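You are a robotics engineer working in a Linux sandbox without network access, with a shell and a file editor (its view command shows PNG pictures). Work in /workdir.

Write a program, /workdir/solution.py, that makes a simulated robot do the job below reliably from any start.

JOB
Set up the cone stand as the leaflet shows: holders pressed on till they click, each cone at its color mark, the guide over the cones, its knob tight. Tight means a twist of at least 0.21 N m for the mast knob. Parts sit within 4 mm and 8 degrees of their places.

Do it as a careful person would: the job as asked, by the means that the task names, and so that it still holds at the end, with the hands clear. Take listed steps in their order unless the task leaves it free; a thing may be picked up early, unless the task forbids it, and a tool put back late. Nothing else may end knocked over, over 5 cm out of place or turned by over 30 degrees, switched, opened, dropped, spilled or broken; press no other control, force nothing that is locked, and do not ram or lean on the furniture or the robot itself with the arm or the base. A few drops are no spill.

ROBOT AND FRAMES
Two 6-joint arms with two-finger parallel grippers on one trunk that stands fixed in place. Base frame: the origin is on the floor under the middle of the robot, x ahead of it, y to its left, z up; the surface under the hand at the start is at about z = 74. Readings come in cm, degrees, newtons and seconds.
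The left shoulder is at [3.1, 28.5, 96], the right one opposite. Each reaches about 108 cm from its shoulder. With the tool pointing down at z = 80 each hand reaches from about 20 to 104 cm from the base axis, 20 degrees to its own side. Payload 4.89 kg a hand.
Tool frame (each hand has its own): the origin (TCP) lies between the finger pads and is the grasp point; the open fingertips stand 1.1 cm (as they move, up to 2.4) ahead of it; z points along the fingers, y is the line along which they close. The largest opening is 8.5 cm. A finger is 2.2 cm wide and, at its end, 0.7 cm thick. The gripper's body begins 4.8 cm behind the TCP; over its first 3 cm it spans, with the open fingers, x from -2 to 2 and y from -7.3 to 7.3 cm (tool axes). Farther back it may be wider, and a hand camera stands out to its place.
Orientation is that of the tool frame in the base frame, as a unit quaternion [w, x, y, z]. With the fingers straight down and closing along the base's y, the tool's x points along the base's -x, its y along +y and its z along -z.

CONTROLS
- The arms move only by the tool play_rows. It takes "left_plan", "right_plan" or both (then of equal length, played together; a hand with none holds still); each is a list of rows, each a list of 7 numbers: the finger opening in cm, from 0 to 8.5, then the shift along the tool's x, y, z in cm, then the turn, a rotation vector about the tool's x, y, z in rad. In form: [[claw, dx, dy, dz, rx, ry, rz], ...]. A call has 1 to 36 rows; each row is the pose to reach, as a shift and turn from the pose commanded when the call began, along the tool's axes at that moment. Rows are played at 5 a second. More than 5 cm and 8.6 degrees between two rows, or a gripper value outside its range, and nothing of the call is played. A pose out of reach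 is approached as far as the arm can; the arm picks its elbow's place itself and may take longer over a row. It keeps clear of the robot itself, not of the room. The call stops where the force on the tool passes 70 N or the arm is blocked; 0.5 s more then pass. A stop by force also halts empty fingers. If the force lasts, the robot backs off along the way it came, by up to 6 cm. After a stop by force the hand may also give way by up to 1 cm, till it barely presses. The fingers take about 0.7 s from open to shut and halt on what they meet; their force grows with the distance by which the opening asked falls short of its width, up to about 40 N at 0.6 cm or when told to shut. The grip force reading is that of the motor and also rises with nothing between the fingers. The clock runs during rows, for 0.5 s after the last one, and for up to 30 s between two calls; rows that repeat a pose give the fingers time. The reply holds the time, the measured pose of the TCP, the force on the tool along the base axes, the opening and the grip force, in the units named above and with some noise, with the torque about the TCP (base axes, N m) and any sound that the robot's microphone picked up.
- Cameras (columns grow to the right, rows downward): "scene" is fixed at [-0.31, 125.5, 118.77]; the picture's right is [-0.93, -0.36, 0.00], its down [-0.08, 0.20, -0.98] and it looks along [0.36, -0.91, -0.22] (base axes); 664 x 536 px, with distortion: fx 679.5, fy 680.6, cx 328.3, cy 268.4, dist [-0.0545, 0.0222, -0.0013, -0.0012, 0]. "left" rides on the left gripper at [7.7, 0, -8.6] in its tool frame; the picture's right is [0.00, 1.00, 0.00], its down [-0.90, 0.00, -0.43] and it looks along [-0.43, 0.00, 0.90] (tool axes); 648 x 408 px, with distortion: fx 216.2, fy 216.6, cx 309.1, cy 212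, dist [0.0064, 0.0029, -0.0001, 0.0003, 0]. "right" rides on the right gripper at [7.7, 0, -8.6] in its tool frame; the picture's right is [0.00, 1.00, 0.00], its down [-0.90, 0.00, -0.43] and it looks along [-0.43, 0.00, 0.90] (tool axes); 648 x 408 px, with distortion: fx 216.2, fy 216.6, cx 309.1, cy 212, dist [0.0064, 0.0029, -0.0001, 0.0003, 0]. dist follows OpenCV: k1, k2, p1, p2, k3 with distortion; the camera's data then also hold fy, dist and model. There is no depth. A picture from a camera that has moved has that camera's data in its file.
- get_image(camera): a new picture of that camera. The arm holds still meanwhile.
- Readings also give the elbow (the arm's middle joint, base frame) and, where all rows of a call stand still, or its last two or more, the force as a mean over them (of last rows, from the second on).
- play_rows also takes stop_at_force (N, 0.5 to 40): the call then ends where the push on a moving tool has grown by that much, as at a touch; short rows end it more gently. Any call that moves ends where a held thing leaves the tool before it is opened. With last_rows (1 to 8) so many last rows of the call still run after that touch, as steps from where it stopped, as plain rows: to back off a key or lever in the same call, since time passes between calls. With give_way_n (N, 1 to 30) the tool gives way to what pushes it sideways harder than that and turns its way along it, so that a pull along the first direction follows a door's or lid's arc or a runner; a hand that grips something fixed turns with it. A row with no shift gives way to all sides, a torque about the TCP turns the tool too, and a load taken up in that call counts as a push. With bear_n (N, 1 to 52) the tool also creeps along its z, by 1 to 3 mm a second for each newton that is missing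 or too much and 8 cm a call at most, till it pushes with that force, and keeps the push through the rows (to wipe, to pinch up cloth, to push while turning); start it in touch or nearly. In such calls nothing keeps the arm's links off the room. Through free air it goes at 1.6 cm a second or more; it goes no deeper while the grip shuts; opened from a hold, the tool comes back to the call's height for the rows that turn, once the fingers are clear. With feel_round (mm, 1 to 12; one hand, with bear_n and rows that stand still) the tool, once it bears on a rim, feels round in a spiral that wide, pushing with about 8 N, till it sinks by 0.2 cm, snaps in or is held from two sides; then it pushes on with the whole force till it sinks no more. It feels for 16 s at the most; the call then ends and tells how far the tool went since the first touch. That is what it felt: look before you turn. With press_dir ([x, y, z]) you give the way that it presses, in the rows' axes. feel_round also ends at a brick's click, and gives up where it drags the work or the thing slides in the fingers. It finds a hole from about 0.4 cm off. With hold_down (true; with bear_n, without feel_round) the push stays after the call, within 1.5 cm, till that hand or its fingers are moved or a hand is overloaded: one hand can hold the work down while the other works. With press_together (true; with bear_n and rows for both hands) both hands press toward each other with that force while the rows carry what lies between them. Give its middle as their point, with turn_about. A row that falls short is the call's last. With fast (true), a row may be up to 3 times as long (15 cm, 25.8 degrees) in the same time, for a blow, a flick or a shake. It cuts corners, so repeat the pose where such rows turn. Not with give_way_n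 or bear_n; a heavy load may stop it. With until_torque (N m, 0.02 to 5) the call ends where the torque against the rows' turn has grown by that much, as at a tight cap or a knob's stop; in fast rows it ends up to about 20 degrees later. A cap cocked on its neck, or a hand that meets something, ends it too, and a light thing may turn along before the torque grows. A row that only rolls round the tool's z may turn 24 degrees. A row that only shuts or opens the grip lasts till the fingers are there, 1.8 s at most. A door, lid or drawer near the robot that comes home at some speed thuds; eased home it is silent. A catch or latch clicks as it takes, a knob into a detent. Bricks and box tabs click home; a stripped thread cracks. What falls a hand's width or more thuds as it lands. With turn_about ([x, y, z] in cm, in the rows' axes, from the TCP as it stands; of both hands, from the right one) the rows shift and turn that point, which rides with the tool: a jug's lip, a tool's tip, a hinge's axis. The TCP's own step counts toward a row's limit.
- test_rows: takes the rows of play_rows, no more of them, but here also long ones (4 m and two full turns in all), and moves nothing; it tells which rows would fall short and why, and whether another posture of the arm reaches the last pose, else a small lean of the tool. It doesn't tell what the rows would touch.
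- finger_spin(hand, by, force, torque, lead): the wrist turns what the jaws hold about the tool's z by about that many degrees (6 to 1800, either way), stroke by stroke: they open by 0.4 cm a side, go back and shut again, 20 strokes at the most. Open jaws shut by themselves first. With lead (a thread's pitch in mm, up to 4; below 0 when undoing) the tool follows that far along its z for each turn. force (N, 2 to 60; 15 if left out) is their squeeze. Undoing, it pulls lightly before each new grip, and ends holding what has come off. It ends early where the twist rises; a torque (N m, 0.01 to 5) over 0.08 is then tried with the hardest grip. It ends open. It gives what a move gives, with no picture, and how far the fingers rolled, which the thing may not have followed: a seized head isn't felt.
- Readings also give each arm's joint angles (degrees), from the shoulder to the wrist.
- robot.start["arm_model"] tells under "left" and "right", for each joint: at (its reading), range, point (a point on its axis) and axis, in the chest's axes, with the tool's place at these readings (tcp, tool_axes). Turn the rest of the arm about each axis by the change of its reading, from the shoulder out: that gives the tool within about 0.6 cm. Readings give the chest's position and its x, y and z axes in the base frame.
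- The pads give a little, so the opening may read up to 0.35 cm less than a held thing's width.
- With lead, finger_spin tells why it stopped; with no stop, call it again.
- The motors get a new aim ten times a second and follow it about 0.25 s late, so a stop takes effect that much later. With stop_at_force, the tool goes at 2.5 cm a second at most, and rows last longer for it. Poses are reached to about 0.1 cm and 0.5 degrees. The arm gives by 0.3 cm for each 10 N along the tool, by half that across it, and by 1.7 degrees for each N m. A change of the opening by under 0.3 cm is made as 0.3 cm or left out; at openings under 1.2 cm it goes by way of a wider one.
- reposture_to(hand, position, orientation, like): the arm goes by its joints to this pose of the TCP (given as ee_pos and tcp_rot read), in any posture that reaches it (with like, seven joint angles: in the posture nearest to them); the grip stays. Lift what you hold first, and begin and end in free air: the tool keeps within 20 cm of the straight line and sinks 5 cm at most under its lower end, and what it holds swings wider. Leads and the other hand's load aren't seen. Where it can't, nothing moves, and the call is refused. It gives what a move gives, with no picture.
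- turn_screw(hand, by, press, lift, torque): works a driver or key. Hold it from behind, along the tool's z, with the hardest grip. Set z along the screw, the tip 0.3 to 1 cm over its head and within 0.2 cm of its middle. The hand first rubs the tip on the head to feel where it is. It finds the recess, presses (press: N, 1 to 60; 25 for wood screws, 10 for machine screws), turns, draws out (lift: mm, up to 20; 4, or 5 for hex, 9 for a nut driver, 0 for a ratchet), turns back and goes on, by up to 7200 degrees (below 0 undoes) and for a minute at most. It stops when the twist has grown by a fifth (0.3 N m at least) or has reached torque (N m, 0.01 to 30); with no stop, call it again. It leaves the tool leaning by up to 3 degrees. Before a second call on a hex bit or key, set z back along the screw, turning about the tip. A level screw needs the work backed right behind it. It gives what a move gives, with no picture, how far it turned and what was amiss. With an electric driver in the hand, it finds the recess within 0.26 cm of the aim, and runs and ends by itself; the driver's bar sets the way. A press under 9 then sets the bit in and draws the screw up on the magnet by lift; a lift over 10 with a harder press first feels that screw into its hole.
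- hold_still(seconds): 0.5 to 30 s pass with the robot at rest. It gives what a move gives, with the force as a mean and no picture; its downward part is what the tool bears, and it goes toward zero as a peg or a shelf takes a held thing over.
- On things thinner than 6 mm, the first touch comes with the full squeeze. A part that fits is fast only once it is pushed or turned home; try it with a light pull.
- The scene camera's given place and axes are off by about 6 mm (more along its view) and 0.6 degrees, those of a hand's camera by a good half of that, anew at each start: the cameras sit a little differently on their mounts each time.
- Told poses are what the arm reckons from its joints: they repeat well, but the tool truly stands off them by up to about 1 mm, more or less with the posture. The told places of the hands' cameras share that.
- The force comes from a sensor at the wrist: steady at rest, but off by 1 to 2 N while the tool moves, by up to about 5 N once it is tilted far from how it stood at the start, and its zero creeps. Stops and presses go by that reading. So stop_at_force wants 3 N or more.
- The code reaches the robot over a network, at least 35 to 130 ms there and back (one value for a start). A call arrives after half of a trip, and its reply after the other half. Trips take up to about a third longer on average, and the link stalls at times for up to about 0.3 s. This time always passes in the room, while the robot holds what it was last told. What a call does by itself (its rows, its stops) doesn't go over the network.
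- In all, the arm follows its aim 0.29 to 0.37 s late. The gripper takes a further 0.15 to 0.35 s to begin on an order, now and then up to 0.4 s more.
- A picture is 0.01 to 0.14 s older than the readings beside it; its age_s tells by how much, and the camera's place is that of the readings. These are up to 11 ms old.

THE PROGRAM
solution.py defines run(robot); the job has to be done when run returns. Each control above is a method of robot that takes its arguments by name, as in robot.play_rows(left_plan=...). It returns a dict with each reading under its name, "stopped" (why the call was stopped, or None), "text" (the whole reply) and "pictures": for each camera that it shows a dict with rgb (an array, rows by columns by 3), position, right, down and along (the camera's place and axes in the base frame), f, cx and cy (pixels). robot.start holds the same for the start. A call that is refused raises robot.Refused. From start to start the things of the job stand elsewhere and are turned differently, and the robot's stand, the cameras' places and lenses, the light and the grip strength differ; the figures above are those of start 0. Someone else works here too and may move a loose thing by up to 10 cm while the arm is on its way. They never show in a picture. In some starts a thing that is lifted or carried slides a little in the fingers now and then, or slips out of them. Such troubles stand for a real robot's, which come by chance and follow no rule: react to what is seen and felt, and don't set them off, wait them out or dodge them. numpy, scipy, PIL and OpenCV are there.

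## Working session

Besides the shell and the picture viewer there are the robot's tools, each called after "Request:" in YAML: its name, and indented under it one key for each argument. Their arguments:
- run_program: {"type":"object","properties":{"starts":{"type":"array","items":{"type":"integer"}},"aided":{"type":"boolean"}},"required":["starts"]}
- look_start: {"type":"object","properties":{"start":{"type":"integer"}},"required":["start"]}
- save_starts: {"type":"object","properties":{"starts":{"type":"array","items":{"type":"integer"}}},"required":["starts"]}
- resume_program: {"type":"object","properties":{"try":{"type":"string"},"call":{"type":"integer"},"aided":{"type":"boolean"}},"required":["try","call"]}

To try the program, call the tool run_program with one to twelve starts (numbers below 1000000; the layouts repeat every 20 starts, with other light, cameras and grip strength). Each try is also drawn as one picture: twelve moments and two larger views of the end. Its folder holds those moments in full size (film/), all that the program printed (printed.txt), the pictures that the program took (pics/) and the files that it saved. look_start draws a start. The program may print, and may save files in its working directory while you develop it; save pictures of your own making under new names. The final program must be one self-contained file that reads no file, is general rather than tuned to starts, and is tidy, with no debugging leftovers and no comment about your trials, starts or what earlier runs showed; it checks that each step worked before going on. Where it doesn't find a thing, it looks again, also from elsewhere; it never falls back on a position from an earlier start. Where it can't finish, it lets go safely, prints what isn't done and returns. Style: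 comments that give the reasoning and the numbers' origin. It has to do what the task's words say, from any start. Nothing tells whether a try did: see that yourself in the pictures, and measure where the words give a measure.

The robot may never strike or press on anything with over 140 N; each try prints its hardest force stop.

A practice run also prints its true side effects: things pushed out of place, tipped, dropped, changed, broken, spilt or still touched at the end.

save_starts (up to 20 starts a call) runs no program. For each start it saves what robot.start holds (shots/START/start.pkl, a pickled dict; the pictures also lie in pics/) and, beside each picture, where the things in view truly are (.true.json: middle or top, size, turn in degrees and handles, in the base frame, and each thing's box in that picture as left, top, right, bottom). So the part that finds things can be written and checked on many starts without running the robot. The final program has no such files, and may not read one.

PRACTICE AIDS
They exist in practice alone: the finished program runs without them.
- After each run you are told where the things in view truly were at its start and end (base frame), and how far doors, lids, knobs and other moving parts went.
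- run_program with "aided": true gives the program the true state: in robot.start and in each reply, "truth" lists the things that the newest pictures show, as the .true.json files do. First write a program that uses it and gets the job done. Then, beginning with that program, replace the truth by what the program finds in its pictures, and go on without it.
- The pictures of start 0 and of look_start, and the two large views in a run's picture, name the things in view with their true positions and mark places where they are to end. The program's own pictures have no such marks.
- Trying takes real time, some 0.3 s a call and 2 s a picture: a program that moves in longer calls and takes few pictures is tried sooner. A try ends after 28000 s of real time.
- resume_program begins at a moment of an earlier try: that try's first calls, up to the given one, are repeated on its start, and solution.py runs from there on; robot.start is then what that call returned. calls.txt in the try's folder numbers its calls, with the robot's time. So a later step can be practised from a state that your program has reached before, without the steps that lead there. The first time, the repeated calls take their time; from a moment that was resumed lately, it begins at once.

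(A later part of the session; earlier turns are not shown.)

```bash
cd /workdir/dev; cat p5_scene.py
```

```text
# ---------------------------------------------------------------- what is where

@dataclass(eq=False)
class Kind:
    name: str
    shape: Shape
    top: float             # its height
    period: int = 0        # the turn after which it looks and fits the same; 0 for round parts
    rest: float = 0.0      # how far over the board it is laid out
    blocks: Shape = None   # the wooden blocks that it is laid out in or on
    lying: tuple = (90,)   # its tilts when it lies on its side and, if it takes two grips to right it, on its back
    spines: tuple = ()     # long straight edges, by their ends
    bore: tuple = ()       # where only a hole tells top from foot: its height, least darkness, and a radius in and one outside it
    tips: float = 0.0      # how far over its foot the fingertips go
    width: float = 0.0     # its width between the fingers there
    spare: tuple = ()      # (pose, width) of other places to grip it, once it has fallen
    clear: float = 0.0     # how far over its seat it is free of what it goes on
    mouth: float = 0.0     # how far over its seat it stops if it misses
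    push: float = 0.0      # N that bring it home

    @cached_property
    def turns(self):
        return [Pose(R=turn(Z, a)) for a in range(0, 360, self.period or 15)]

    @cached_property
    def holds(self):
        """(cost, tool in the part's frame, width) for each way in which the open hand fits round it."""
        # The pads meet the part's axis 1.1 behind their tips, whose lowest corner stays at self.tips.
        places = [(0, Pose(Z * (self.tips + 1.1 * np.abs(tool_axes(0, lean)[2]).sum())), self.width, lean) for lean in range(-100, 101, 10)]
        for at, width in self.spare:   # a round part that is gripped by its faces is the same from every side
            step = 15 if at.tilt < 45 else 30 if self.period else 360
            places += [(1 + flat(at.p) / 5, at, width, lean) for lean in range(-180, 180, step)]
        holds = []
        for cost, at, width, lean in places:
            for yaw in (0, 180) if self.period == 360 or at.tilt > 45 else (0,):   # else one of its like turns does that
                tool, balls = at @ Pose(R=tool_axes(yaw, lean)) @ Pose(Z * (1.1 - fingertip(width))), hand_balls(width + 2)
                if not cost or (self.shape.gap(tool @ balls[:, :3]) > balls[:, 3]).all():
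                    holds.append((cost, tool, width))
        return holds

    def lowered(self, R, height=0.0):
        """The pose with these axes in which its middle is over the origin and its lowest point that high."""
        return Pose(-R[:, 2] * (1, 1, 0) * self.top / 2 + Z * (height - (self.shape.hull @ R[2]).min()), R)

    def resting(self, tilt, bearing, height=0.0):
        """The same with its top tilted towards the bearing."""
        return self.lowered(turn(Z, bearing) @ turn(Y, tilt), height)


BASE = Kind("base", base_shape(), PIN_TOP, 360)
# A holder slides down its pin with up to 14 N and clicks at about 25 N; the other fits are loose.
HOLDER = Kind("holder", holder_shape(), HOLDER_TOP, lying=(105,), tips=1.3, width=3.2, spare=[(Pose(0.4 * Z), 4.8), (Pose(2.25 * Z, turn(X, 90)), HOLDER_TOP)],
              clear=6.0, mouth=6.0, push=28)
CONE = Kind("cone", cone_shape(), CONE_TOP, lying=(95,), tips=7.7, width=4.25, spare=[(Pose(5.5 * Z), 4.95)],
            clear=5.6, mouth=5.5, push=8)
UPRIGHT_BLOCK = block_shape(0, 2.4, square(3.4))
GUIDE_BLOCKS = block_shape(-GUIDE_REST, 0, rectangle(-1.6, 1.6, -2, 2), rectangle(-7.6, -5.2, 7.1, 8.1), rectangle(-7.6, -5.2, -8.1, -7.1))
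MAST = Kind("mast", mast_shape(), MAST_TOP, 90, 0, UPRIGHT_BLOCK, spines=[[(0.89, 0.89, z) for z in (0, MAST_TOP)]], bore=(MAST_TOP, 0.5, 0.25, 0.75), tips=10.7, width=1.8,
            spare=[(Pose(z * Z), 1.8) for z in (2, 4.5, 7, 9.5)], clear=3.0, mouth=3.0, push=20)
ROD = Kind("rod", rod_shape(), ROD_TOP, 90, 0, UPRIGHT_BLOCK, lying=(86.5,), spines=[[(0.59, 0.59, z) for z in (0, ROD_SHOULDER)]], tips=12.45, width=1.2,
           spare=[(Pose(z * Z), 1.2) for z in (2, 4.5, 7, 9.5)], clear=3.0, mouth=3.0, push=20)
GUIDE = Kind("guide", guide_shape(), HUB_TOP, 360, GUIDE_REST, GUIDE_BLOCKS, lying=(-90, -170),
             spines=[[(x - SOCKET_X, y, z) for y in (-12.8, 12.8)] for x in (-0.8, 0.8) for z in (0, BAR_TOP)], tips=0.3, width=2.8,
             spare=[(Pose(1.1 * Z), 2.8)] + [(Pose((-SOCKET_X, y, 0.6), R), width) for y in (-11, -7, -3, 3, 7, 11)
                                             for R, width in ((turn(Z, 90), 1.6), (turn(X, 90), BAR_TOP))],
             clear=3.4, mouth=2.1, push=8)
KNOB = Kind("knob", knob_shape(), KNOB_TOP, bore=(0, 0.25, 0.08, 0.65), tips=0.35, width=2.95,
            spare=[(Pose(0.8 * Z), 2.95), (Pose(0.9 * Z, turn(X, 90)), KNOB_TOP)], clear=1.2, mouth=1.2)
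KIT = {BASE: 1, GUIDE: 1, CONE: 4, MAST: 1, ROD: 1, HOLDER: 4, KNOB: 1}   # large before small: they hide things
BOARD, LEAFLET = board_shape(), leaflet_shape()
WAITING_HAND = block_shape(-32, 2, rectangle(-7, 12, -8, 8))
# Agreement: right fits mostly reach 0.6 to 0.9, wrong ones stay under 0.55 and bare board under 0.3.
SURE, GOOD, FAIR, FAINT = 0.7, 0.6, 0.45, 0.33
ROUGHLY = (1, 1, 0.5, 10, 10, 10)   # cm and degrees by which a guess at a fallen part may be off


class Part:
    """A part of the kit. It rides with its carrier: the hand that holds it, or the part that it is set on."""

    def __init__(self, kind):
        self.kind, self.carrier, self.local = kind, None, Pose()
        self.lost = True     # it has to be looked for
        self.colour = None
        self.trust = 0.0     # the evidence so far that its top is where its pose says
        self.home = None     # where it was last picked up
        self.seat = None     # while it is, or may be, on the stand: its place on its carrier, without the play

    @property
    def pose(self):
        return self.carrier.pose @ self.local if self.carrier else self.local

    @property
    def middle(self):
        return self.pose @ (0, 0, self.kind.top / 2)

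    @property
    def mounted(self):
        return isinstance(self.carrier, Part)

    @property
    def squared(self):
        """The pose to grip it by: a fallen square bar that lies on an edge is rolled onto a face by the pads."""
        pose = self.pose
        roll = wrap(np.degrees(np.arctan2(pose.R[2, 1], pose.R[2, 0])), 90)
        return pose @ Pose(R=turn(Z, roll)) if self.kind.period == 90 and 45 < pose.tilt < 135 else pose

    def put(self, pose, carrier=None):
        self.carrier, self.local, self.lost = carrier, carrier.pose.inv() @ pose if carrier else pose, False

    def lose(self):
        self.put(self.pose)
        self.lost = True

    def stack(self):
        """Itself and the parts that it rests on."""
        return [self] + (self.carrier.stack() if self.mounted else [])


def find_board(views):
    """The board's pose from its green mat, or None: first by the green area, then by the mat's edges."""
    grid = np.stack(np.meshgrid(np.arange(15.0, 110), np.arange(-85.0, 86), [74 + BOARD_THICK], indexing="ij"), -1)[:, :, 0]
    votes = np.zeros(grid.shape[:2], np.float32)
    for view in views:
        green, light = (view.rgb[..., 1] + 3) / (view.rgb[..., 0] + 3), view.rgb.sum(2)
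        green /= np.median(green[light >= np.percentile(light, 80)])   # the pale table tells the colour cast
        seen = view.shows(grid.reshape(-1, 3)).reshape(votes.shape)
        votes += seen * np.where(view.sample(view.project(grid), green) > 1.25, 1, -0.5)
    share = cv2.blur(votes, tuple(int(2 * half) - 1 for half in BOARD_HALF[::-1]), borderType=cv2.BORDER_CONSTANT)
    middle = grid[np.unravel_index(share.argmax(), share.shape)]
    ways = [Pose(R=turn(Z, a)) for a in np.arange(-12, 12.1, 1.5)]
    pose = fit(BOARD, Belief(next(search(BOARD, ways, middle, (2, 2), views)), (1, 1, 0.05, 0.05, 0.05, 1)), views)
    return pose if share.max() > 0.2 and agreement(BOARD, pose, views) > 0.2 else None


def resting_ways(kind, doubt):
    """Poses in which a part may rest: as laid out (doubt 0), or in ever rarer ways (1 and 2)."""
    if kind.period == 360:   # flat things: askew, or slid off their blocks
        return [[kind.resting(0, a, kind.rest) for a in (-3, 0, 3)],
                [kind.resting(0, a, z) for a in range(-45, 46, 3) for z in {0, kind.rest}], []][doubt]
    if kind.period:          # off their feet, these are found by their long edges
        return [Pose(R=turn(Z, a)) for a in range(0, kind.period, 30)]
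    step = 9 if kind.top > 10 else 15   # so that its ends are never more than half a cm off
    side = kind.lying[0]
    tilts = [[0], [side, 180], [*np.arange(side - step, 4, -step), *np.arange(side + step, 176, step)]][doubt]
    return [kind.resting(tilt, a) for tilt in tilts for a in (range(0, 360, step) if tilt % 180 else [0])]


def colour_at(points, views, screens, unseen=None):
    """The typical logarithms of red, green and blue at the points; the median leaves out glare and print."""
    seen = np.vstack([view.sample(view.project(points)[None])[0][view.shows(points, screens)] for view in views])
    return np.log(np.median(seen, 0) + 5) if len(seen) else unseen


def best(scored):
    return max(scored, key=lambda item: item[0], default=(0, None))


def gap(points, things):
    """How far each point lies outside all the (shape, pose) things."""
    return np.min([shape.gap(pose.inv() @ points) for shape, pose in things] + [np.full(len(points), 99)], 0)


class Scene:
    """The board, the parts and what must not be touched."""

    def __init__(self, board):
        self.board = board
        self.parts = [Part(kind) for kind, count in KIT.items() for _ in range(count)]
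        self.blocks = {}   # (shape, pose) by kind
        self.mirages = []  # (kind, place) where a closer look didn't bear out what had been seen
        # The table ends 2 to 4 cm in front of the board, and a wall stands 70 to 74 to the right of its middle.
        table, wall = block_shape(-5, -BOARD_THICK, rectangle(-21, 70, -69, 100)), block_shape(-5, 90, rectangle(-80, 70, -80, -69))
        basket = block_shape(0, 13, rectangle(18, 60, 26, 80))   # the corner of the table with the basket of cloth
        # Till the leaflet is found, all the room in which it may lean back behind the board counts as taken.
        leaflet = block_shape(0, 30, rectangle(0, 30, -32, 32)), board @ Pose((17, 0, -BOARD_THICK), turn(Y, 27))
        self.room = [(shape, board) for shape in (BOARD, table, wall, basket)] + [leaflet]

    def berth(self, outward):
        """Where the hand of that side waits: by the board's near corner, with its forearm clear of the wall."""
        return Pose((42, max(45 * outward, self.board.p[1] - 46), 108), DOWN)

    def all(self, kind):
        return [part for part in self.parts if part.kind is kind]

    def one(self, kind):
        return self.all(kind)[0]

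    def loose(self, kind):
        return [part for part in self.all(kind) if not part.carrier]

    def known(self, but=None):
        """The parts whose places are known, but for one and what rides on it."""
        return [part for part in self.parts if not any(under.lost or under is but for under in part.stack())]

    def screens(self, but=None):
        """(shape, pose) of all on the board that may hide or hinder something."""
        return [(part.kind.shape, part.pose) for part in self.known(but)] + list(self.blocks.values())

    def ceiling(self, always=False):
        """The TCP's height that clears the tallest loose part, and on the stand what is lost (or always), wherever they are."""
        tops = [part.pose.p[2] + part.kind.top for part in self.parts if part.seat and (always or part not in self.known())]
        return max(tops + [self.board.p[2] + ROD_TOP]) + 4.5

    def clearance(self, hand, tools, opening, part=None, grip=None):
        """The least gaps to the room and to all but part, of the hand at these poses, with part at grip if given."""
        balls = hand_balls(opening)
        if grip:
            balls = np.vstack([balls, np.pad(grip @ part.kind.shape.hull, ((0, 0), (0, 1)))])
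        points = np.vstack([np.vstack([tool @ balls[:, :3], hand.forearm(tool)]) for tool in tools])
        radii = np.tile(np.append(balls[:, 3], FOREARM_RADII), len(tools))
        room = self.room + [(WAITING_HAND, self.berth(-hand.outward))]
        return tuple((gap(points, things) - radii).min() for things in (room, self.screens(part)))

    def solids(self, kind, but=None):
        """All that a part of that kind can rest on; the mast and the rod go into their blocks."""
        own = self.blocks.get(kind) if kind in (MAST, ROD) else None
        return [thing for thing in self.room + self.screens(but) if thing is not own]

    def ground(self, points, kind, but=None):
        """The height of what lies under the points, looking down from below the mounted guide."""
        starts, rays = np.c_[points[:, :2], np.full(len(points), self.board.p[2] + 20)], np.tile(-30 * Z, (len(points), 1))
        shares = [shape.entry(pose.inv() @ starts, rays @ pose.R) for shape, pose in self.solids(kind, but)]
        return starts[:, 2] - 30 * np.min(shares, 0) + 0.015

    def settler(self, kind, middle, half, propped):
        """A function that lowers a part onto what lies round the middle; for use with search."""
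        cell, corner = 0.25, middle[:2] - half - 12
        cells = np.moveaxis(np.mgrid[:2 * (half[0] + 12) / cell, :2 * (half[1] + 12) / cell], 0, -1)
        heights = self.ground(corner + cell * cells.reshape(-1, 2), kind).reshape(cells.shape[:2])
        heights = minimum_filter(heights, 3)   # so that a part which lies against another isn't lifted onto it

        def index(xy):
            return np.round(xy[..., :2] / cell).astype(int) @ (heights.shape[1], 1)

        def settle(way, places):
            centre, axis = way @ (0, 0, kind.top / 2), np.cross(Z, way.up)
            rocked = [(way @ kind.shape.hull - centre) @ turn(axis, a).T + centre for a in ((0, -8, 8) if propped else (0,))]
            lower = (points[points[:, 2] < centre[2] + 1] for points in rocked)
            z = [(heights.take(index(places - (*corner, 0))[..., None] + index(points), mode="clip") - points[:, 2]).max(-1)
                 for points in lower]
            return np.where(z[0] <= np.min(z, 0), z[0], np.nan)   # it is propped only where rocking won't lower it
        return settle

    def could_rest(self, kind, pose, but=None):
        """Whether a part would touch something there, and share room with nothing."""
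        others = self.solids(kind, but)
        touches = gap(pose @ kind.shape.hull, others).min() < 0.6 + kind.rest
        points = pose @ np.vstack([kind.shape.hull, np.outer((0.25, 0.5, 0.75), Z * kind.top)])
        hollow = HOLDER.shape if kind is CONE else None   # a cone may have dropped over a holder
        return touches and gap(points, [thing for thing in others if thing[0] is not hollow]).min() > -0.5

    def find_leaflet(self, views):
        """Knowing its true place frees the strip of table behind the board, where a fallen part may lie."""
        ways = [Pose((0, 0, -BOARD_THICK), turn(Z, a) @ turn(Y, 27)) for a in range(-16, 17, 2)]
        guesses = search(LEAFLET, ways, self.board @ (24, 0, 0), (5, 14), views)
        guesses = (pose for pose in guesses if (self.board.inv() @ pose.p)[0] > BOARD_HALF[0] + 2)   # not the board's rim
        poses = [fit(LEAFLET, Belief(pose, (1, 1, 0.05, 0.05, 1, 2)), views) for pose in itertools.islice(guesses, 3)]
        score, pose = best([(agreement(LEAFLET, pose, views), pose) for pose in poses])
        print("   leaflet", round(score, 2), pose and (self.board.inv() @ pose.p, round(pose.yaw)))  # DEV
        if score > GOOD:
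            self.room[-1] = LEAFLET, pose

    def with_riders(self, part):
        """The part's kind, with all that rides on it joined to the shape."""
        stack = [other for other in self.parts if part in other.stack()]
        if len(stack) == 1:
            return part.kind
        shape = Shape()
        for other in stack:
            shape.join(other.kind.shape, part.pose.inv() @ other.pose)
        return replace(part.kind, shape=shape)

    def shows(self, part, views):
        """Whether the pictures would show enough of the part, if it is where it was."""
        screens = [(other.kind.shape, other.pose) for other in self.known() if other is not part]
        return sum(view.shows(view.edges(part.kind.shape, part.pose)[:, :3], screens).sum() for view in views) >= ENOUGH

    def refine(self, kind, guess, views, but=None):
        """(agreement, pose) of a loose part. One view tells only its place on the board; several tell a tilt too."""
        play = 0.5 if kind in (MAST, ROD) else 0.05   # these two stand loosely in their blocks
        screens, guesses, fits = self.screens(but), [guess], []
        if len(views) > 1:
            pose = fit(kind.shape, Belief(guess, ROUGHLY, pivot=Z * kind.top / 2), views, screens)
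            fits.append((agreement(kind.shape, pose, views, screens) - 0.06, pose))   # level, unless clearly not
            heights = self.ground(pose @ kind.shape.hull[kind.shape.hull[:, 2] < 0.01], kind, but)
            height = heights[np.abs(heights - pose.p[2]).argmin()]
            guesses = [Pose((*pose.p[:2], height), turn(Z, pose.yaw))] if pose.tilt < 40 and abs(height - pose.p[2]) < 2 else []
        for guess in guesses:
            pose = fit(kind.shape, Belief(guess, (1, 1, 0.02, play, play, 4)), views, screens)
            fits.append((agreement(kind.shape, pose, views, screens), pose))
        return best(fits)

    def verify(self, kind, guesses, views, count, but=None):
        """(agreement, pose) of those of the first few guesses that look like a part of that kind and could rest so."""
        guesses = (pose for pose in guesses if self.could_rest(kind, pose, but))
        found = [self.refine(kind, guess, views, but) for guess in itertools.islice(guesses, count)]
        return [(score - 0.2 * sum(kind is seen and flat(pose.p - place) < 1.5 for seen, place in self.mirages), pose)
                for score, pose in found if score > FAINT and self.could_rest(kind, pose, but)]

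    def guesses(self, kind, doubt, middle, half, views):
        """Poses within half of the middle in which a part may have come to rest, likeliest first."""
        def unexplained(points):
            near = (np.abs(points - middle)[:, :2] < np.add(half, 8)).all(1) & (points[:, 2] < self.ceiling())
            return near & (gap(points, self.room + self.screens()) > 0.35)

        if kind.spines and doubt and len(views) > 1:
            edges = itertools.islice(straight_edges(views, unexplained), *((0, 12) if doubt == 1 else (12, 40)))
            return search_along(kind.shape, kind.spines, edges, views, self.screens())
        ways = [Pose(R=self.board.R) @ way for way in resting_ways(kind, doubt)]
        settle = self.settler(kind, middle, half, doubt == 2) if kind.period < 360 else None
        return search(kind.shape, ways, np.append(middle[:2], self.board.p[2]), half, views, self.screens(), settle) if ways else ()

    def take_stock(self, kinds, regions, doubts=3, enough=SURE):
        """Looks for the lost parts of these kinds; a region is (middle, half, views). Tells whether all were found.

        A fit is accepted at once if it is sure, or agrees enough in the usual way of resting; else only
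        after the rarer ways have given no better one. The base has faint edges, and nothing looks like it.
        """
        found = {kind: [] for kind in kinds}
        for doubt, kind in itertools.product(range(doubts + 1), kinds):
            lost = [part for part in self.all(kind) if part.lost]
            for region in regions if lost and doubt < doubts else ():
                whole, views = self.with_riders(lost[0]), region[2]
                poses = self.verify(whole, self.guesses(whole, doubt, *region), views, 2 * len(lost) + 3 + 4 * doubt)
                found[kind] += [(score, pose, views) for score, pose in poses]
            for score, pose, views in sorted(found[kind], key=lambda item: -item[0]):
                least = FAIR if doubt == doubts else 0.5 if kind is BASE else SURE if doubt else enough
                if lost and score > least and self.could_rest(kind, pose):
                    print("   stock", kind.name, doubt, round(score, 2), pose.p, round(pose.yaw), round(pose.tilt), np.round([item[0] for item in found[kind]], 2), views[-1].no)  # DEV
                    self.place(lost.pop(), pose, views)
        return not any(part.lost for part in self.parts if part.kind in kinds)

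    def place(self, part, pose, views):
        part.put(pose)
        part.seat, part.trust = None, 0.15 if pose.tilt < 5 and not part.home else 0.01   # the parts are laid out the right way up
        self.check_ends(part, views)
        if part.kind is CONE:
            flank = [turn(Z, a) @ (3.05 - 0.095 * z, 0, z) for a in range(0, 360, 20) for z in (4, 6, 8)]
            part.colour = colour_at(pose @ flank, views, self.screens(), part.colour)
        elif part.kind.blocks and part.kind not in self.blocks:
            self.blocks[part.kind] = part.kind.blocks, pose

    def track(self, part, views):
        """Measures a loose part at or near its last place; returns the agreement."""
        kind = self.with_riders(part)
        score, pose = self.refine(kind, part.pose, views, part)
        if score < GOOD:
            guesses = search(kind.shape, [Pose(R=part.pose.R)], part.pose.p, (1.5, 1.5), views, self.screens(part))
            score, pose = best([(score, pose)] + [(other - 0.05, at) for other, at in self.verify(kind, guesses, views, 2, part)])
        print("   track", part.kind.name, round(score, 2), pose.p, round(pose.yaw, 1), round(pose.tilt, 1), views[-1].no)  # DEV
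        if score > FAINT:
            part.put(pose)
            if not self.check_ends(part, views):
                part.put(self.refine(kind, part.pose, views, part)[1])
        return score

    def check_ends(self, part, views):
        """Turns the part's pose over once the pictures speak for that; tells whether it was the right way up."""
        kind, screens = part.kind, self.screens(part)
        other = part.pose @ Pose(Z * kind.top, turn(Y, 180))
        if kind is GUIDE:   # on its back its bar looks the same, but the hub no longer stands proud of it
            guesses = part.pose, part.pose @ Pose(Z * BAR_TOP, turn(X, 180))
            own, other = (fit(kind.shape, Belief(pose, ROUGHLY), views, screens, (12, 9, *REACHES)) for pose in guesses)
            part.trust += agreement(kind.shape, own, views, screens) - agreement(kind.shape, other, views, screens)
            print("   ends guide", round(part.trust, 2), views[-1].no)  # DEV
        for view, z in itertools.product(views, (0, kind.top)) if kind.bore else ():
            height, least, *radii = kind.bore
            points = part.pose @ [turn(Z, a) @ (radius, 0, z) for radius in radii for a in range(0, 360, 90)]
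            normal, ray = part.pose.up * (1 if z else -1), view.camera.p - points.mean(0)
            if unit(ray) @ normal > 0.35 and view.shows(points + 0.1 * normal, screens).all():
                within, outside = np.log(view.sample(view.project(points)[None])[0].mean(1) + 5).reshape(2, -1)
                hole = np.clip(np.median(outside - within) - least, -0.25, 0.25)   # in logarithms of the brightness
                part.trust += (hole if z == height else -hole) * (20 * ray @ normal / (ray @ ray)) ** 2
                print("   ends", z == height, round(np.median(outside - within), 2), round(part.trust, 2), view.no)  # DEV
        right = part.trust > -0.01
        if not right:
            part.put(other)
            part.trust = -part.trust
        return right

    def miss(self, part):
        """Notes that a loose part isn't where it seemed to be."""
        self.mirages.append((part.kind, part.pose.p))
        part.lose()
```

```bash
cd /workdir/dev; sed -n 1,420p p6_job.py
```

```text
# ---------------------------------------------------------------- moving the hands and the parts

HOVER = 0.4 * Z   # a part may be let go this far over the board, if the fingertips touch first


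def slant(tool):
    """The cost of a hand that doesn't point straight down; near level, or with one finger under the other, it won't do."""
    tilt = 180 - tool.tilt
    return tilt / 50 + (tilt / 70) ** 2 if tilt < 73 and abs(tool.R[2, 1]) < 0.75 else np.inf


class Workplace:
    """Both hands over the board: getting about, looking, picking up and setting down."""

    def __init__(self, robot):
        self.hands = [Hand(robot, "left"), Hand(robot, "right")]
        self.scene = None
        self.marks = None   # the colours of the base's four marks
        self.failed = []    # tool poses at which a grip didn't work out

    def held(self, hand):
        return next((part for part in self.scene.parts if part.carrier is hand), None)

    def nearest_hand(self, point):
        return min(self.hands, key=lambda hand: flat(point - hand.shoulder))

    # ------------------------------------------------------------ getting about

    def park(self, hand):
        goal = self.scene.berth(hand.outward)
        if np.linalg.norm(hand.pose.p - goal.p) > 2:
            self.travel(hand, goal, alone=False)

    def way_out(self, hand, tool, opening, part=None, grip=None):
        """The pose from which the hand can rise freely: the tool's own, unless the guide or a cone is over it."""
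        def gap_along(tools):
            return min(self.scene.clearance(hand, tools, opening, part, grip))

        aside = [3 * Z + turn(Z, a) @ X * distance for distance in (5, 10) for a in range(0, 360, 45)]
        now = gap_along([tool])
        enough = min(2 * now, now, 0.5) - 0.1   # a part that stands in a hole has a gap below zero
        for out in (tool.shifted(shift) for shift in (0 * Z, -5 * tool.up, -10 * tool.up, -16 * tool.up, *aside)):
            above = out.shifted(Z * max(self.scene.board.p[2] + STAND_TOP + 3 - out.p[2], 0))
            if hand.reaches(out, stretch=0.995) and gap_along(line(tool, out, 1.5) + line(out, above, 2)) > enough:
                return out
        return None

    def travel(self, hand, goal, alone=True):
        """Up, over and down, no higher than it takes to clear everything: what slips then hasn't far to fall."""
        for other in self.hands:
            if alone and other is not hand:
                self.park(other)
        part = self.held(hand)
        load = (hand.width, part, part.local) if part else (max(hand.width, hand.opening),)

        def over(pose, z):   # far out, the arm can't lift as high as near its shoulder
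            raised = (pose.shifted(Z * rise) for rise in np.arange(z - pose.p[2], 0, -1.0))
            return next((tool for tool in raised if hand.reaches(tool, stretch=0.994)), pose)

        first = self.way_out(hand, hand.pose, *load) or hand.pose.shifted(-10 * hand.pose.up)
        last = self.way_out(hand, goal, *load)
        if not last:
            raise Trouble(f"no free way down for the {hand.side} hand")
        lowest = min(first.p[2], last.p[2])
        if flat(goal.p - hand.pose.p) > 3 and (not part or self.scene.one(BASE).lost):
            # An empty hand crosses above all, in case something has been moved into its way.
            lowest = self.scene.ceiling(always=True) + (part.kind.top if part else 0)
        bends = (0, 0), (-8, 0), (-16, 0), (0, -12 * hand.outward)   # straight, nearer to the robot, or off the wall
        for z, bend in itertools.product(lowest + np.arange(0, 40.0), bends):
            a, b = over(first, z), over(last, z)
            via = between(a, b, 0.5)
            via = via.shifted((*bend, max(z - via.p[2], 0)))
            if bend[0] and part and via.p[0] < self.scene.board.p[0] - 6:
                continue   # a part that fell near the table's edge could roll off it, out of reach
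            stops = [a, via, b] if any(bend) else [a, b]
            tools = [a] + [tool for start, end in zip(stops, stops[1:]) for tool in line(start, end, 1.5)]
            if hand.reaches(*tools[1:], stretch=0.995) and min(self.scene.clearance(hand, tools, *load)) > 0.9:
                for stop in (first, *stops, last, goal):
                    if np.linalg.norm(stop.p - hand.pose.p) > 0.3 or stop is b:
                        hand.move(stop, 2.0 if part else 3.5)   # gently with a load
                return
        raise Trouble(f"no free way for the {hand.side} hand")

    def look_from(self, hand, place, yaw=0.0, lean=0.0):
        """A picture with the TCP at that place, or as near to it as the hand gets freely."""
        place = np.append(place[:2], max(place[2], self.scene.ceiling() - 1))
        ways = np.array([unit((hand.shoulder - place) * (1, 1, 0)), Z, -hand.outward * Y])   # back, up and inward
        for steps in sorted(itertools.product(range(0, 30, 3), range(0, 24, 3), range(0, 24, 4)), key=sum):
            tool = Pose(place + steps @ ways, tool_axes(yaw, lean))
            if hand.reaches(tool) and min(self.scene.clearance(hand, [tool], 8.5)) > 2:
                self.travel(hand, tool)
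                return hand.look()
        raise Trouble(f"no place for the {hand.side} hand to look from")

    def look_at(self, points, count):
        """Pictures that together tell most about where the points are: unhidden, from near and from all sides."""
        scene, middle = self.scene, points.mean(0)
        hand, options = self.nearest_hand(middle), []
        shifts = [0 * X] + [turn(Z, a) @ X * distance for distance in (9, 18) for a in range(0, 360, 45)]
        for shift, rise, yaw in itertools.product(shifts, (-1, 9), (0, 80, -80)):
            tool = Pose((*(middle + shift)[:2], scene.ceiling() + rise), tool_axes(yaw))
            if hand.reaches(tool) and min(scene.clearance(hand, [tool], 8.5)) > 2 and self.way_out(hand, tool, 8.5) is not None:
                view = hand.view_from(tool)
                rays = points - view.camera.p
                weight = view.shows(points, scene.screens() + scene.room) / np.sum(rays ** 2, 1)
                # A picture tells a point's place across its ray, the better the nearer it is.
                options.append((tool, weight[:, None, None] * (np.eye(3) - unit(rays)[:, None] * unit(rays)[..., None])))
        if len(options) < count:
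            return [self.look_from(hand, middle + 9 * y * Y) for y in (1, 0, -1)]
        known, tools = 2e-5 * np.eye(3), []
        for _ in range(count):
            tool, told = options.pop(np.argmax([np.cbrt(np.linalg.det(known + told)).sum() for _, told in options]))
            known, tools = known + told, tools + [tool]
        views = []
        for tool in sorted(tools, key=lambda tool: (round(heading(tool)), tool.p[1])):
            self.travel(hand, tool)
            views.append(hand.look())
        return views

    # ------------------------------------------------------------ finding the parts

    def survey(self):
        """Finds the board, calibrates both hand cameras on it and finds the parts."""
        for x, z in ((58, 110), (45, 115), (68, 115)):
            for hand in self.hands:
                hand.move(Pose((x, 24 * hand.outward, z), DOWN))
            board = find_board([hand.look() for hand in self.hands])
            if board:
                break
        else:
            raise Impasse("the board wasn't found")
        self.scene, regions, views = Scene(board), [], []
        for hand in self.hands:
            views.append(self.calibrate_camera(hand))
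            regions.append(self.look_over(hand, 0))
        self.scene.find_leaflet(views + [near for _, _, (near, _, _) in regions])
        if not self.scene.take_stock(KIT, regions, enough=GOOD):
            self.restock()

    def calibrate_camera(self, hand):
        """Finds the error of the camera's mount from the base and the guide, seen under rolls and tilts.

        Returns the first picture, which shows the middle of the board and what is behind it.
        """
        scene = self.scene
        parts = base, _ = scene.one(BASE), scene.one(GUIDE)
        before = None if base.lost else base.pose
        for attempt in range(4):
            for part in parts:
                part.lose()
            first = self.look_from(hand, scene.board @ (4, 5 * attempt * hand.outward, 28))
            if not scene.take_stock((BASE, GUIDE), [(scene.board.p, (20, 22), [first])], 2 if attempt else 1, GOOD):
                continue
            views = [self.look_from(hand, scene.board @ (x, 0, 19), yaw, lean)
                     for yaw, lean, x in ((0, -20, -1), (80, 0, -3), (0, 25, -6), (-80, 0, -3), (0, 0, -1))]
            things = [(part.kind.shape, Belief(part.pose, (1, 1, 0.3, 0.05, 0.05, 2))) for part in parts]
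            mount, poses = calibrate(views, things)
            scores = [agreement(part.kind.shape, pose, [view]) for part, pose in zip(parts, poses) for view in views]
            print("  ", hand.side, mount.p, np.degrees(rotvec(mount.R)), [p.p for p in poses], np.round(scores, 2))  # DEV
            if min(scores) > FAIR:   # else one of the two was moved between the pictures
                break
        else:
            raise Impasse("the base and the guide weren't both found")
        hand.mount = mount
        # The arms disagree by about 1 mm; the second one takes the first one's frame.
        if before and np.linalg.norm(poses[0].p - before.p) < 0.4:
            hand.bias = poses[0].p - before.p
            hand.pose = hand.pose.shifted(-hand.bias)
        for part, pose in zip(parts, poses):
            part.put(pose.shifted(-hand.bias))
        scene.board.p[2] = base.pose.p[2]
        scene.blocks[GUIDE] = GUIDE.blocks, parts[1].pose
        patch = np.array([(MARK_X + x, y, PLATE_TOP) for x in (-0.3, 0, 0.3) for y in (-1.5, -1.2, -0.9, 0.9, 1.2, 1.5)])
        self.marks = [colour_at(poses[0] @ (patch + y * Y), views, ()) for y in PIN_Y]
        first.camera = first.told.shifted(-hand.bias) @ mount
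        return first

    def look_over(self, hand, shift):
        """Three pictures of the hand's half of the board, as a region to search in."""
        board = self.scene.board
        views = [self.look_from(hand, board @ (x + shift, y * hand.outward, z))
                 for x, y, z in ((-3, 17, 25), (3, 29, 33), (-3, 40, 25))]
        return board @ (0, 24 * hand.outward, 0), (22 + abs(shift), 26 + abs(shift)), views

    def look_round(self, place):
        """Pictures of what lies round a place, as a region to search in."""
        points = place + np.array([(x, y, 0) for x in range(-12, 13, 3) for y in range(-12, 13, 3)])
        points[:, 2] = np.minimum(self.scene.ground(points, KNOB), self.scene.board.p[2] + PLATE_TOP) + 1
        return place, (16, 16), self.look_at(points, 4)

    def restock(self, place=None, kinds=KIT):
        """After a change: checks the loose parts round that place and looks for the lost ones, further and further."""
        scene = self.scene
        for shift in (0, 8, -8) if place is None else (None, 0, 8, -8):
            regions = [self.look_round(place)] if shift is None else [self.look_over(hand, shift) for hand in self.hands]
            for part in scene.known():
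                middle, half, views = min(regions, key=lambda region: flat(region[0] - part.middle))
                near = not part.carrier and (np.abs(part.middle - middle)[:2] < half).all()
                if near and scene.shows(part, views) and scene.track(part, views) < FAIR:
                    part.lose()
            if scene.take_stock(kinds, regions):
                return
        raise Impasse("not found: " + ", ".join(part.kind.name for part in scene.parts if part.lost))

    # ------------------------------------------------------------ choosing a grip

    def least_lift(self, hand, part, pose, tool, width):
        """How much higher than the grip asks the hand has to stay, to keep its fingertips off what lies below."""
        lift = 0.0
        while lift < 1.5:
            raised = tool.shifted(Z * lift)
            lack = 0.12 - min(min(self.scene.clearance(hand, [raised], width + more, part)) for more in (0, 1.2))
            if lack < 0.01:
                tips = pose.inv() @ raised @ [(0, 0, fingertip(width) - 0.5)]   # the pads' last half cm must hold it
                return lift if part.kind.shape.gap(tips)[0] < 0 else 0.0
            lift += max(lack, 0.15)
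        return 0.0

    def best_turn(self, hand, part, pose, tool_in_part, width, mounting=False, picking=False):
        """(cost, tool in the part's frame): the part's like turn that suits the hand best at that pose."""
        kind, scene, choice = part.kind, self.scene, (np.inf, None)
        rise, stretch = (kind.clear + 2, 0.975) if mounting else (4, 0.988)
        likes = [pose @ like @ tool_in_part for like in kind.turns]
        for cost, tool in sorted(((slant(tool) + abs(heading(tool)) / 200, tool) for tool in likes), key=lambda item: item[0]):
            if cost >= choice[0]:
                break
            if not hand.reaches(tool, stretch=stretch):
                continue
            if picking:
                lift = self.least_lift(hand, part, pose, tool, width)
                cost += lift + 1.5 * sum(flat(tool.p - old.p) < 1.5 and tool.R[:, 1] @ old.R[:, 1] > 0.9 for old in self.failed)
                tool = tool.shifted(Z * lift)
            tools = [tool, tool.shifted(Z * rise / 2), tool.shifted(Z * rise), tool.shifted(-4 * tool.up)]
            if mounting and kind is KNOB:   # it has to be turned as well
                tools += [pose @ Pose(R=turn(Z, a)) @ pose.inv() @ tool for a in (-45, 45)]
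            if hand.reaches(*tools, stretch=stretch):
                room, things = scene.clearance(hand, tools, width + 1.2, part)
                cost += max(1.2 - things, 0) + np.interp(max(hand.wrist(tool)[1] for tool in tools), (0.8, 0.95, 1), (0, 0.45, 1.6))
                free = cost < choice[0] and room > 0.05 and min(things, scene.clearance(hand, [tool], width, part)[1]) > 0.1
                above = [tools[2], tools[3].shifted(Z * rise)]   # there it needs the room that travel asks for
                free = free and scene.clearance(hand, above, width + 2, part)[0] > 1.2
                if free and all(self.way_out(hand, tool, width + 1.2, part) for tool in tools[2:4]):
                    choice = cost, pose.inv() @ tool
        return choice

    def plan(self, part, start, goal, mounting=False):
        """(cost, hand, tool in the part's frame, width) of the best grip that is free at both poses of the part."""
        def least(hold):
            return hold[0] + sum(min(slant(pose @ like @ hold[1]) for like in part.kind.turns) for pose in (start, goal))

        # A part that is gripped off its axis would swing in the fingers when it is pushed home.
        holds = [hold for hold in part.kind.holds if hold[0] <= 1 or not mounting]
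        choice = (np.inf, None, None, None)
        for bound, (extra, tool, width) in sorted(((least(hold), hold) for hold in holds), key=lambda item: item[0]):
            for hand in self.hands if bound < choice[0] else ():
                cost, grip = self.best_turn(hand, part, start, tool, width, picking=True)
                if cost < choice[0]:
                    cost += extra + 0.25 * (hand is not self.nearest_hand(start.p))
                    cost += self.best_turn(hand, part, goal, grip, width, mounting)[0]
                    choice = min(choice, (cost, hand, grip, width), key=lambda item: item[0])
        return choice

    def better_rest(self, part, seat, cost):
        """(plan, pose) to set a fallen part down on the way to its seat, or None.

        The mast and the rod are only laid elsewhere, if that is well under the cost of taking them there at once.
        The others are stood up; where no grip allows that, they are first laid where one does. As a last resort
        a part is lifted out as it lies, and left to settle in the open.
        """
        scene, kind = self.scene, part.kind
        others = scene.screens(part)
        spots = scene.board @ [(x, y, 0) for x in range(-6, 7, 3) for y in range(-33, 34, 3)]
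        merit = np.minimum(gap(spots + 0.5 * Z, others), 12) - flat(spots - part.middle) / 10 - np.abs(spots[:, 0] - 58) / 10
        chosen = []
        for spot in spots[np.argsort(-merit)]:   # roomy, near and in easy reach
            if len(chosen) < 3 and all(flat(spot - other) > 8 for other in chosen):
                chosen.append(spot)
        stages = [[] if kind in (MAST, ROD) else [kind.resting(0, a) for a in ((0, 80, -80) if kind is GUIDE else (0,))]]
        stages += [[kind.resting(tilt, a) for a in range(0, 360, 45)] for tilt in kind.lying]
        stages += [[kind.lowered(turn(Z, a) @ part.squared.R) for a in range(0, 360, 45)]] if cost == np.inf else []
        for (stage, ways), spot in itertools.product(enumerate(stages), chosen):
            options = []
            for pose in (way.shifted(spot) for way in ways):
                plan = self.plan(part, part.squared, pose.shifted(HOVER)) if gap(pose @ kind.shape.hull, others).min() > 1 else [np.inf]
                if plan[0] < np.inf and stage > len(kind.lying):
                    options.append((-plan[0], plan, pose))
                elif plan[0] < np.inf:
                    goals = [way.shifted(spot + HOVER) for way in stages[stage - 1]] if stage else []
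                    then = min([self.plan(part, pose, goal)[0] + 3 for goal in goals] or [self.plan(part, pose, seat, True)[0]])
                    options += [(-plan[0] - 2 * then, plan, pose)] if then < cost - 1.5 else []
            if options:
                return best(options)[1:]
        return None

    # ------------------------------------------------------------ picking up and setting down

    def confirm(self, part):
        """Looks whether a loose part is still in its place, as someone may have moved it; returns the pictures."""
        if part.pose.tilt > 5:
            views = self.look_at(part.middle + 1.1 * (part.pose @ part.kind.shape.hull - part.middle), 3)
        else:
            hand = self.nearest_hand(part.middle)
            views = [self.look_from(hand, part.pose @ (0, 0, part.kind.top + 11) + 7 * hand.outward * Y)]
        if self.scene.track(part, views) < (FAINT if len(views) > 1 else FAIR):
            self.scene.miss(part)
            raise Trouble("it isn't where it was")
        return views

    def pick(self, part, views, hand, tool, width):
        """Grips a loose part with the tool at that pose in its frame, looking again on the way."""
        scene, kind = self.scene, part.kind
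        planned = part.squared @ tool
        print("   pick", kind.name, hand.side, "heading", round(heading(planned)), "lean", round(angle(tool.up, -Z)), "tool tilt", round(angle(planned.up, -Z)))  # DEV
        room, things = scene.clearance(hand, [planned, planned.shifted(-2 * planned.up)], width + 2, part)
        hand.opening = width + (2.0 if room > 0.05 and things > 0.3 else 1.2)
        self.travel(hand, planned.shifted(-max(kind.top - kind.tips + 1.5, 4) * planned.up))
        for final in (False, True):
            views = [hand.look()] + ([] if final else views)
            scene.track(part, views)
            if scene.shows(part, views[:1]) and agreement(kind.shape, part.pose, views[:1], scene.screens(part)) < FAINT:
                scene.miss(part)
                raise Trouble("it was gone when the hand got there")
            tool = max((like @ tool for like in kind.turns), key=lambda tool: np.sum((part.squared @ tool).R * planned.R))
            grasp = part.squared @ tool
            if flat(grasp.p - planned.p) > 1.2 or angle(grasp.up, planned.up) > 8:
                raise Trouble("it lies otherwise than it seemed from afar")
            if not final:
                hand.move(grasp.shifted(grasp.up * ((hand.pose.p - grasp.p) @ grasp.up)))
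                self.failed.append(grasp)
                hand.feel(grasp.p - hand.pose.p, 8)
                if np.linalg.norm(grasp.p - hand.pose.p) > 0.5:
                    raise Trouble("the fingers met something on their way round it")
        if flat(grasp.p - hand.pose.p) > 0.12:
            hand.move(Pose((*grasp.p[:2], hand.pose.p[2]), grasp.R))
        hand.jaws(0)
        if abs(hand.width - width) > 0.45:
            raise Trouble(f"the fingers shut to {hand.width} cm, not to {width}")
        self.failed.pop()
        hand.gripped, part.home = hand.width, part.pose
        hand.look()  # DEV
        # The pads centre the part and turn it square to themselves.
        pad, square_on = tool @ (0, 0, fingertip(width) - 1.1), hand.pose.inv() @ part.squared
        R = swing(square_on.R @ tool.R[:, 1], Y) @ square_on.R
        part.put(hand.pose @ Pose((square_on @ pad) * (1, 0, 1) - R @ pad, R), hand)

    def check_grip(self, hand, part, view):
        """Measures the held part anew. It can slide along the pads and swing between them.

        One picture tells distance poorly, so a slide is believed only where it agrees clearly better.
        """
        if not hand.holds():
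            raise Trouble("it has left the fingers")
        shape, pad = part.kind.shape.off_foot, part.local.inv() @ (0, 0, fingertip(hand.width) - 1.1)
        fast, loose = (Belief(part.pose, sigma, hand.pose.R, pad) for sigma in ((0.02, 0.02, 0.02, 0.4, 0.1, 1), (0.2, 0.02, 0.5, 0.4, 4, 1)))
        poses = [fit(shape, fast, [view], reaches=(3, 2, 1.5)), fit(shape, loose, [view], reaches=(16, 12, 10, 8, *REACHES))]
        poses += [fit(shape, loose, [view], start=part.pose.shifted(-slide * Z)) for slide in (0.5, 1, 1.5)]
        fits = [(agreement(shape, pose, [view]) - 0.1 * (pose is not poses[0]), pose) for pose in poses]
        seen = hand.pose.inv() @ best(fits)[1]  # DEV
        print("   grip", part.kind.name, np.round([item[0] for item in fits], 2), "pad", seen @ pad - part.local @ pad, "foot", seen.p - part.local.p, "rot", np.degrees(rotvec(seen.R @ part.local.R.T)), "w", hand.width, view.no)  # DEV
        score, pose = best(fits)
        if score < FAINT:
            raise Trouble("it has swung in the fingers")
        part.put(pose, hand)

    def let_go(self, hand, part):
        hand.jaws(hand.width + 1.2)
        hand.move(hand.pose.shifted(-max(part.kind.top - part.kind.tips + 2, 4) * hand.pose.up), 2)

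    def set_down(self, hand, part, pose):
        """Lowers the held part to that pose by feel, and lets it go."""
        _, grip = self.best_turn(hand, part, pose.shifted(2 * HOVER), part.local.inv(), hand.width)
        self.travel(hand, (pose @ (grip or part.local.inv())).shifted(3.5 * Z))
        self.check_grip(hand, part, hand.look())
        hand.feel(-Z * ((part.pose @ part.kind.shape.hull)[:, 2].min() - (pose @ part.kind.shape.hull)[:, 2].min() + 2), 4)
        part.put(part.pose)
        self.let_go(hand, part)

    def fetch(self, part, seat):
        """Grips a loose part so that it can be taken to its seat; returns the hand.

        A fallen part is first stood up, or laid down another way round, where that gives a better grip.
        """
        for _ in range(4):
            views = self.confirm(part)
            cost, *plan = self.plan(part, part.squared, seat, True)
            detour = (part.pose.tilt > 40 and part.kind not in (MAST, ROD) or cost > 9) and self.better_rest(part, seat, cost)
            print("   plan", round(cost, 2), detour and (detour[1].p, round(detour[1].tilt)))  # DEV
            if not detour:
                break
            (_, hand, *grip), pose = detour
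            self.pick(part, views, hand, *grip)
            self.set_down(hand, part, pose)
        if cost == np.inf or detour:
            raise Trouble("there is no free grip on it")
        self.pick(part, views, *plan)
        return plan[0]

    def free_hands(self):
        """After trouble: puts back what is still held, and draws the fingers out of what is not."""
        for hand in self.hands:
            part = self.held(hand)
            if part and hand.holds():
                try:
                    self.failed.append(part.home @ part.local.inv())
                    hand.move(hand.pose.shifted(4 * Z), 2)
                    self.set_down(hand, part, part.home)
                except Trouble:
                    if self.held(hand) and hand.holds():
                        hand.feel(-40 * Z, 3)   # no way back: down onto whatever is below
            if self.held(hand):
                part.lose()
                hand.wait(2)   # what fell may still be rolling
            shut = hand.opening == 0
            hand.jaws(max(hand.opening, min(hand.width + 1.3, 8.5)))
            if shut or self.scene.clearance(hand, [hand.pose], hand.opening)[1] < 1.5:
                hand.move(hand.pose.shifted(-5 * hand.pose.up), 2)


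# ---------------------------------------------------------------- putting the stand together
```

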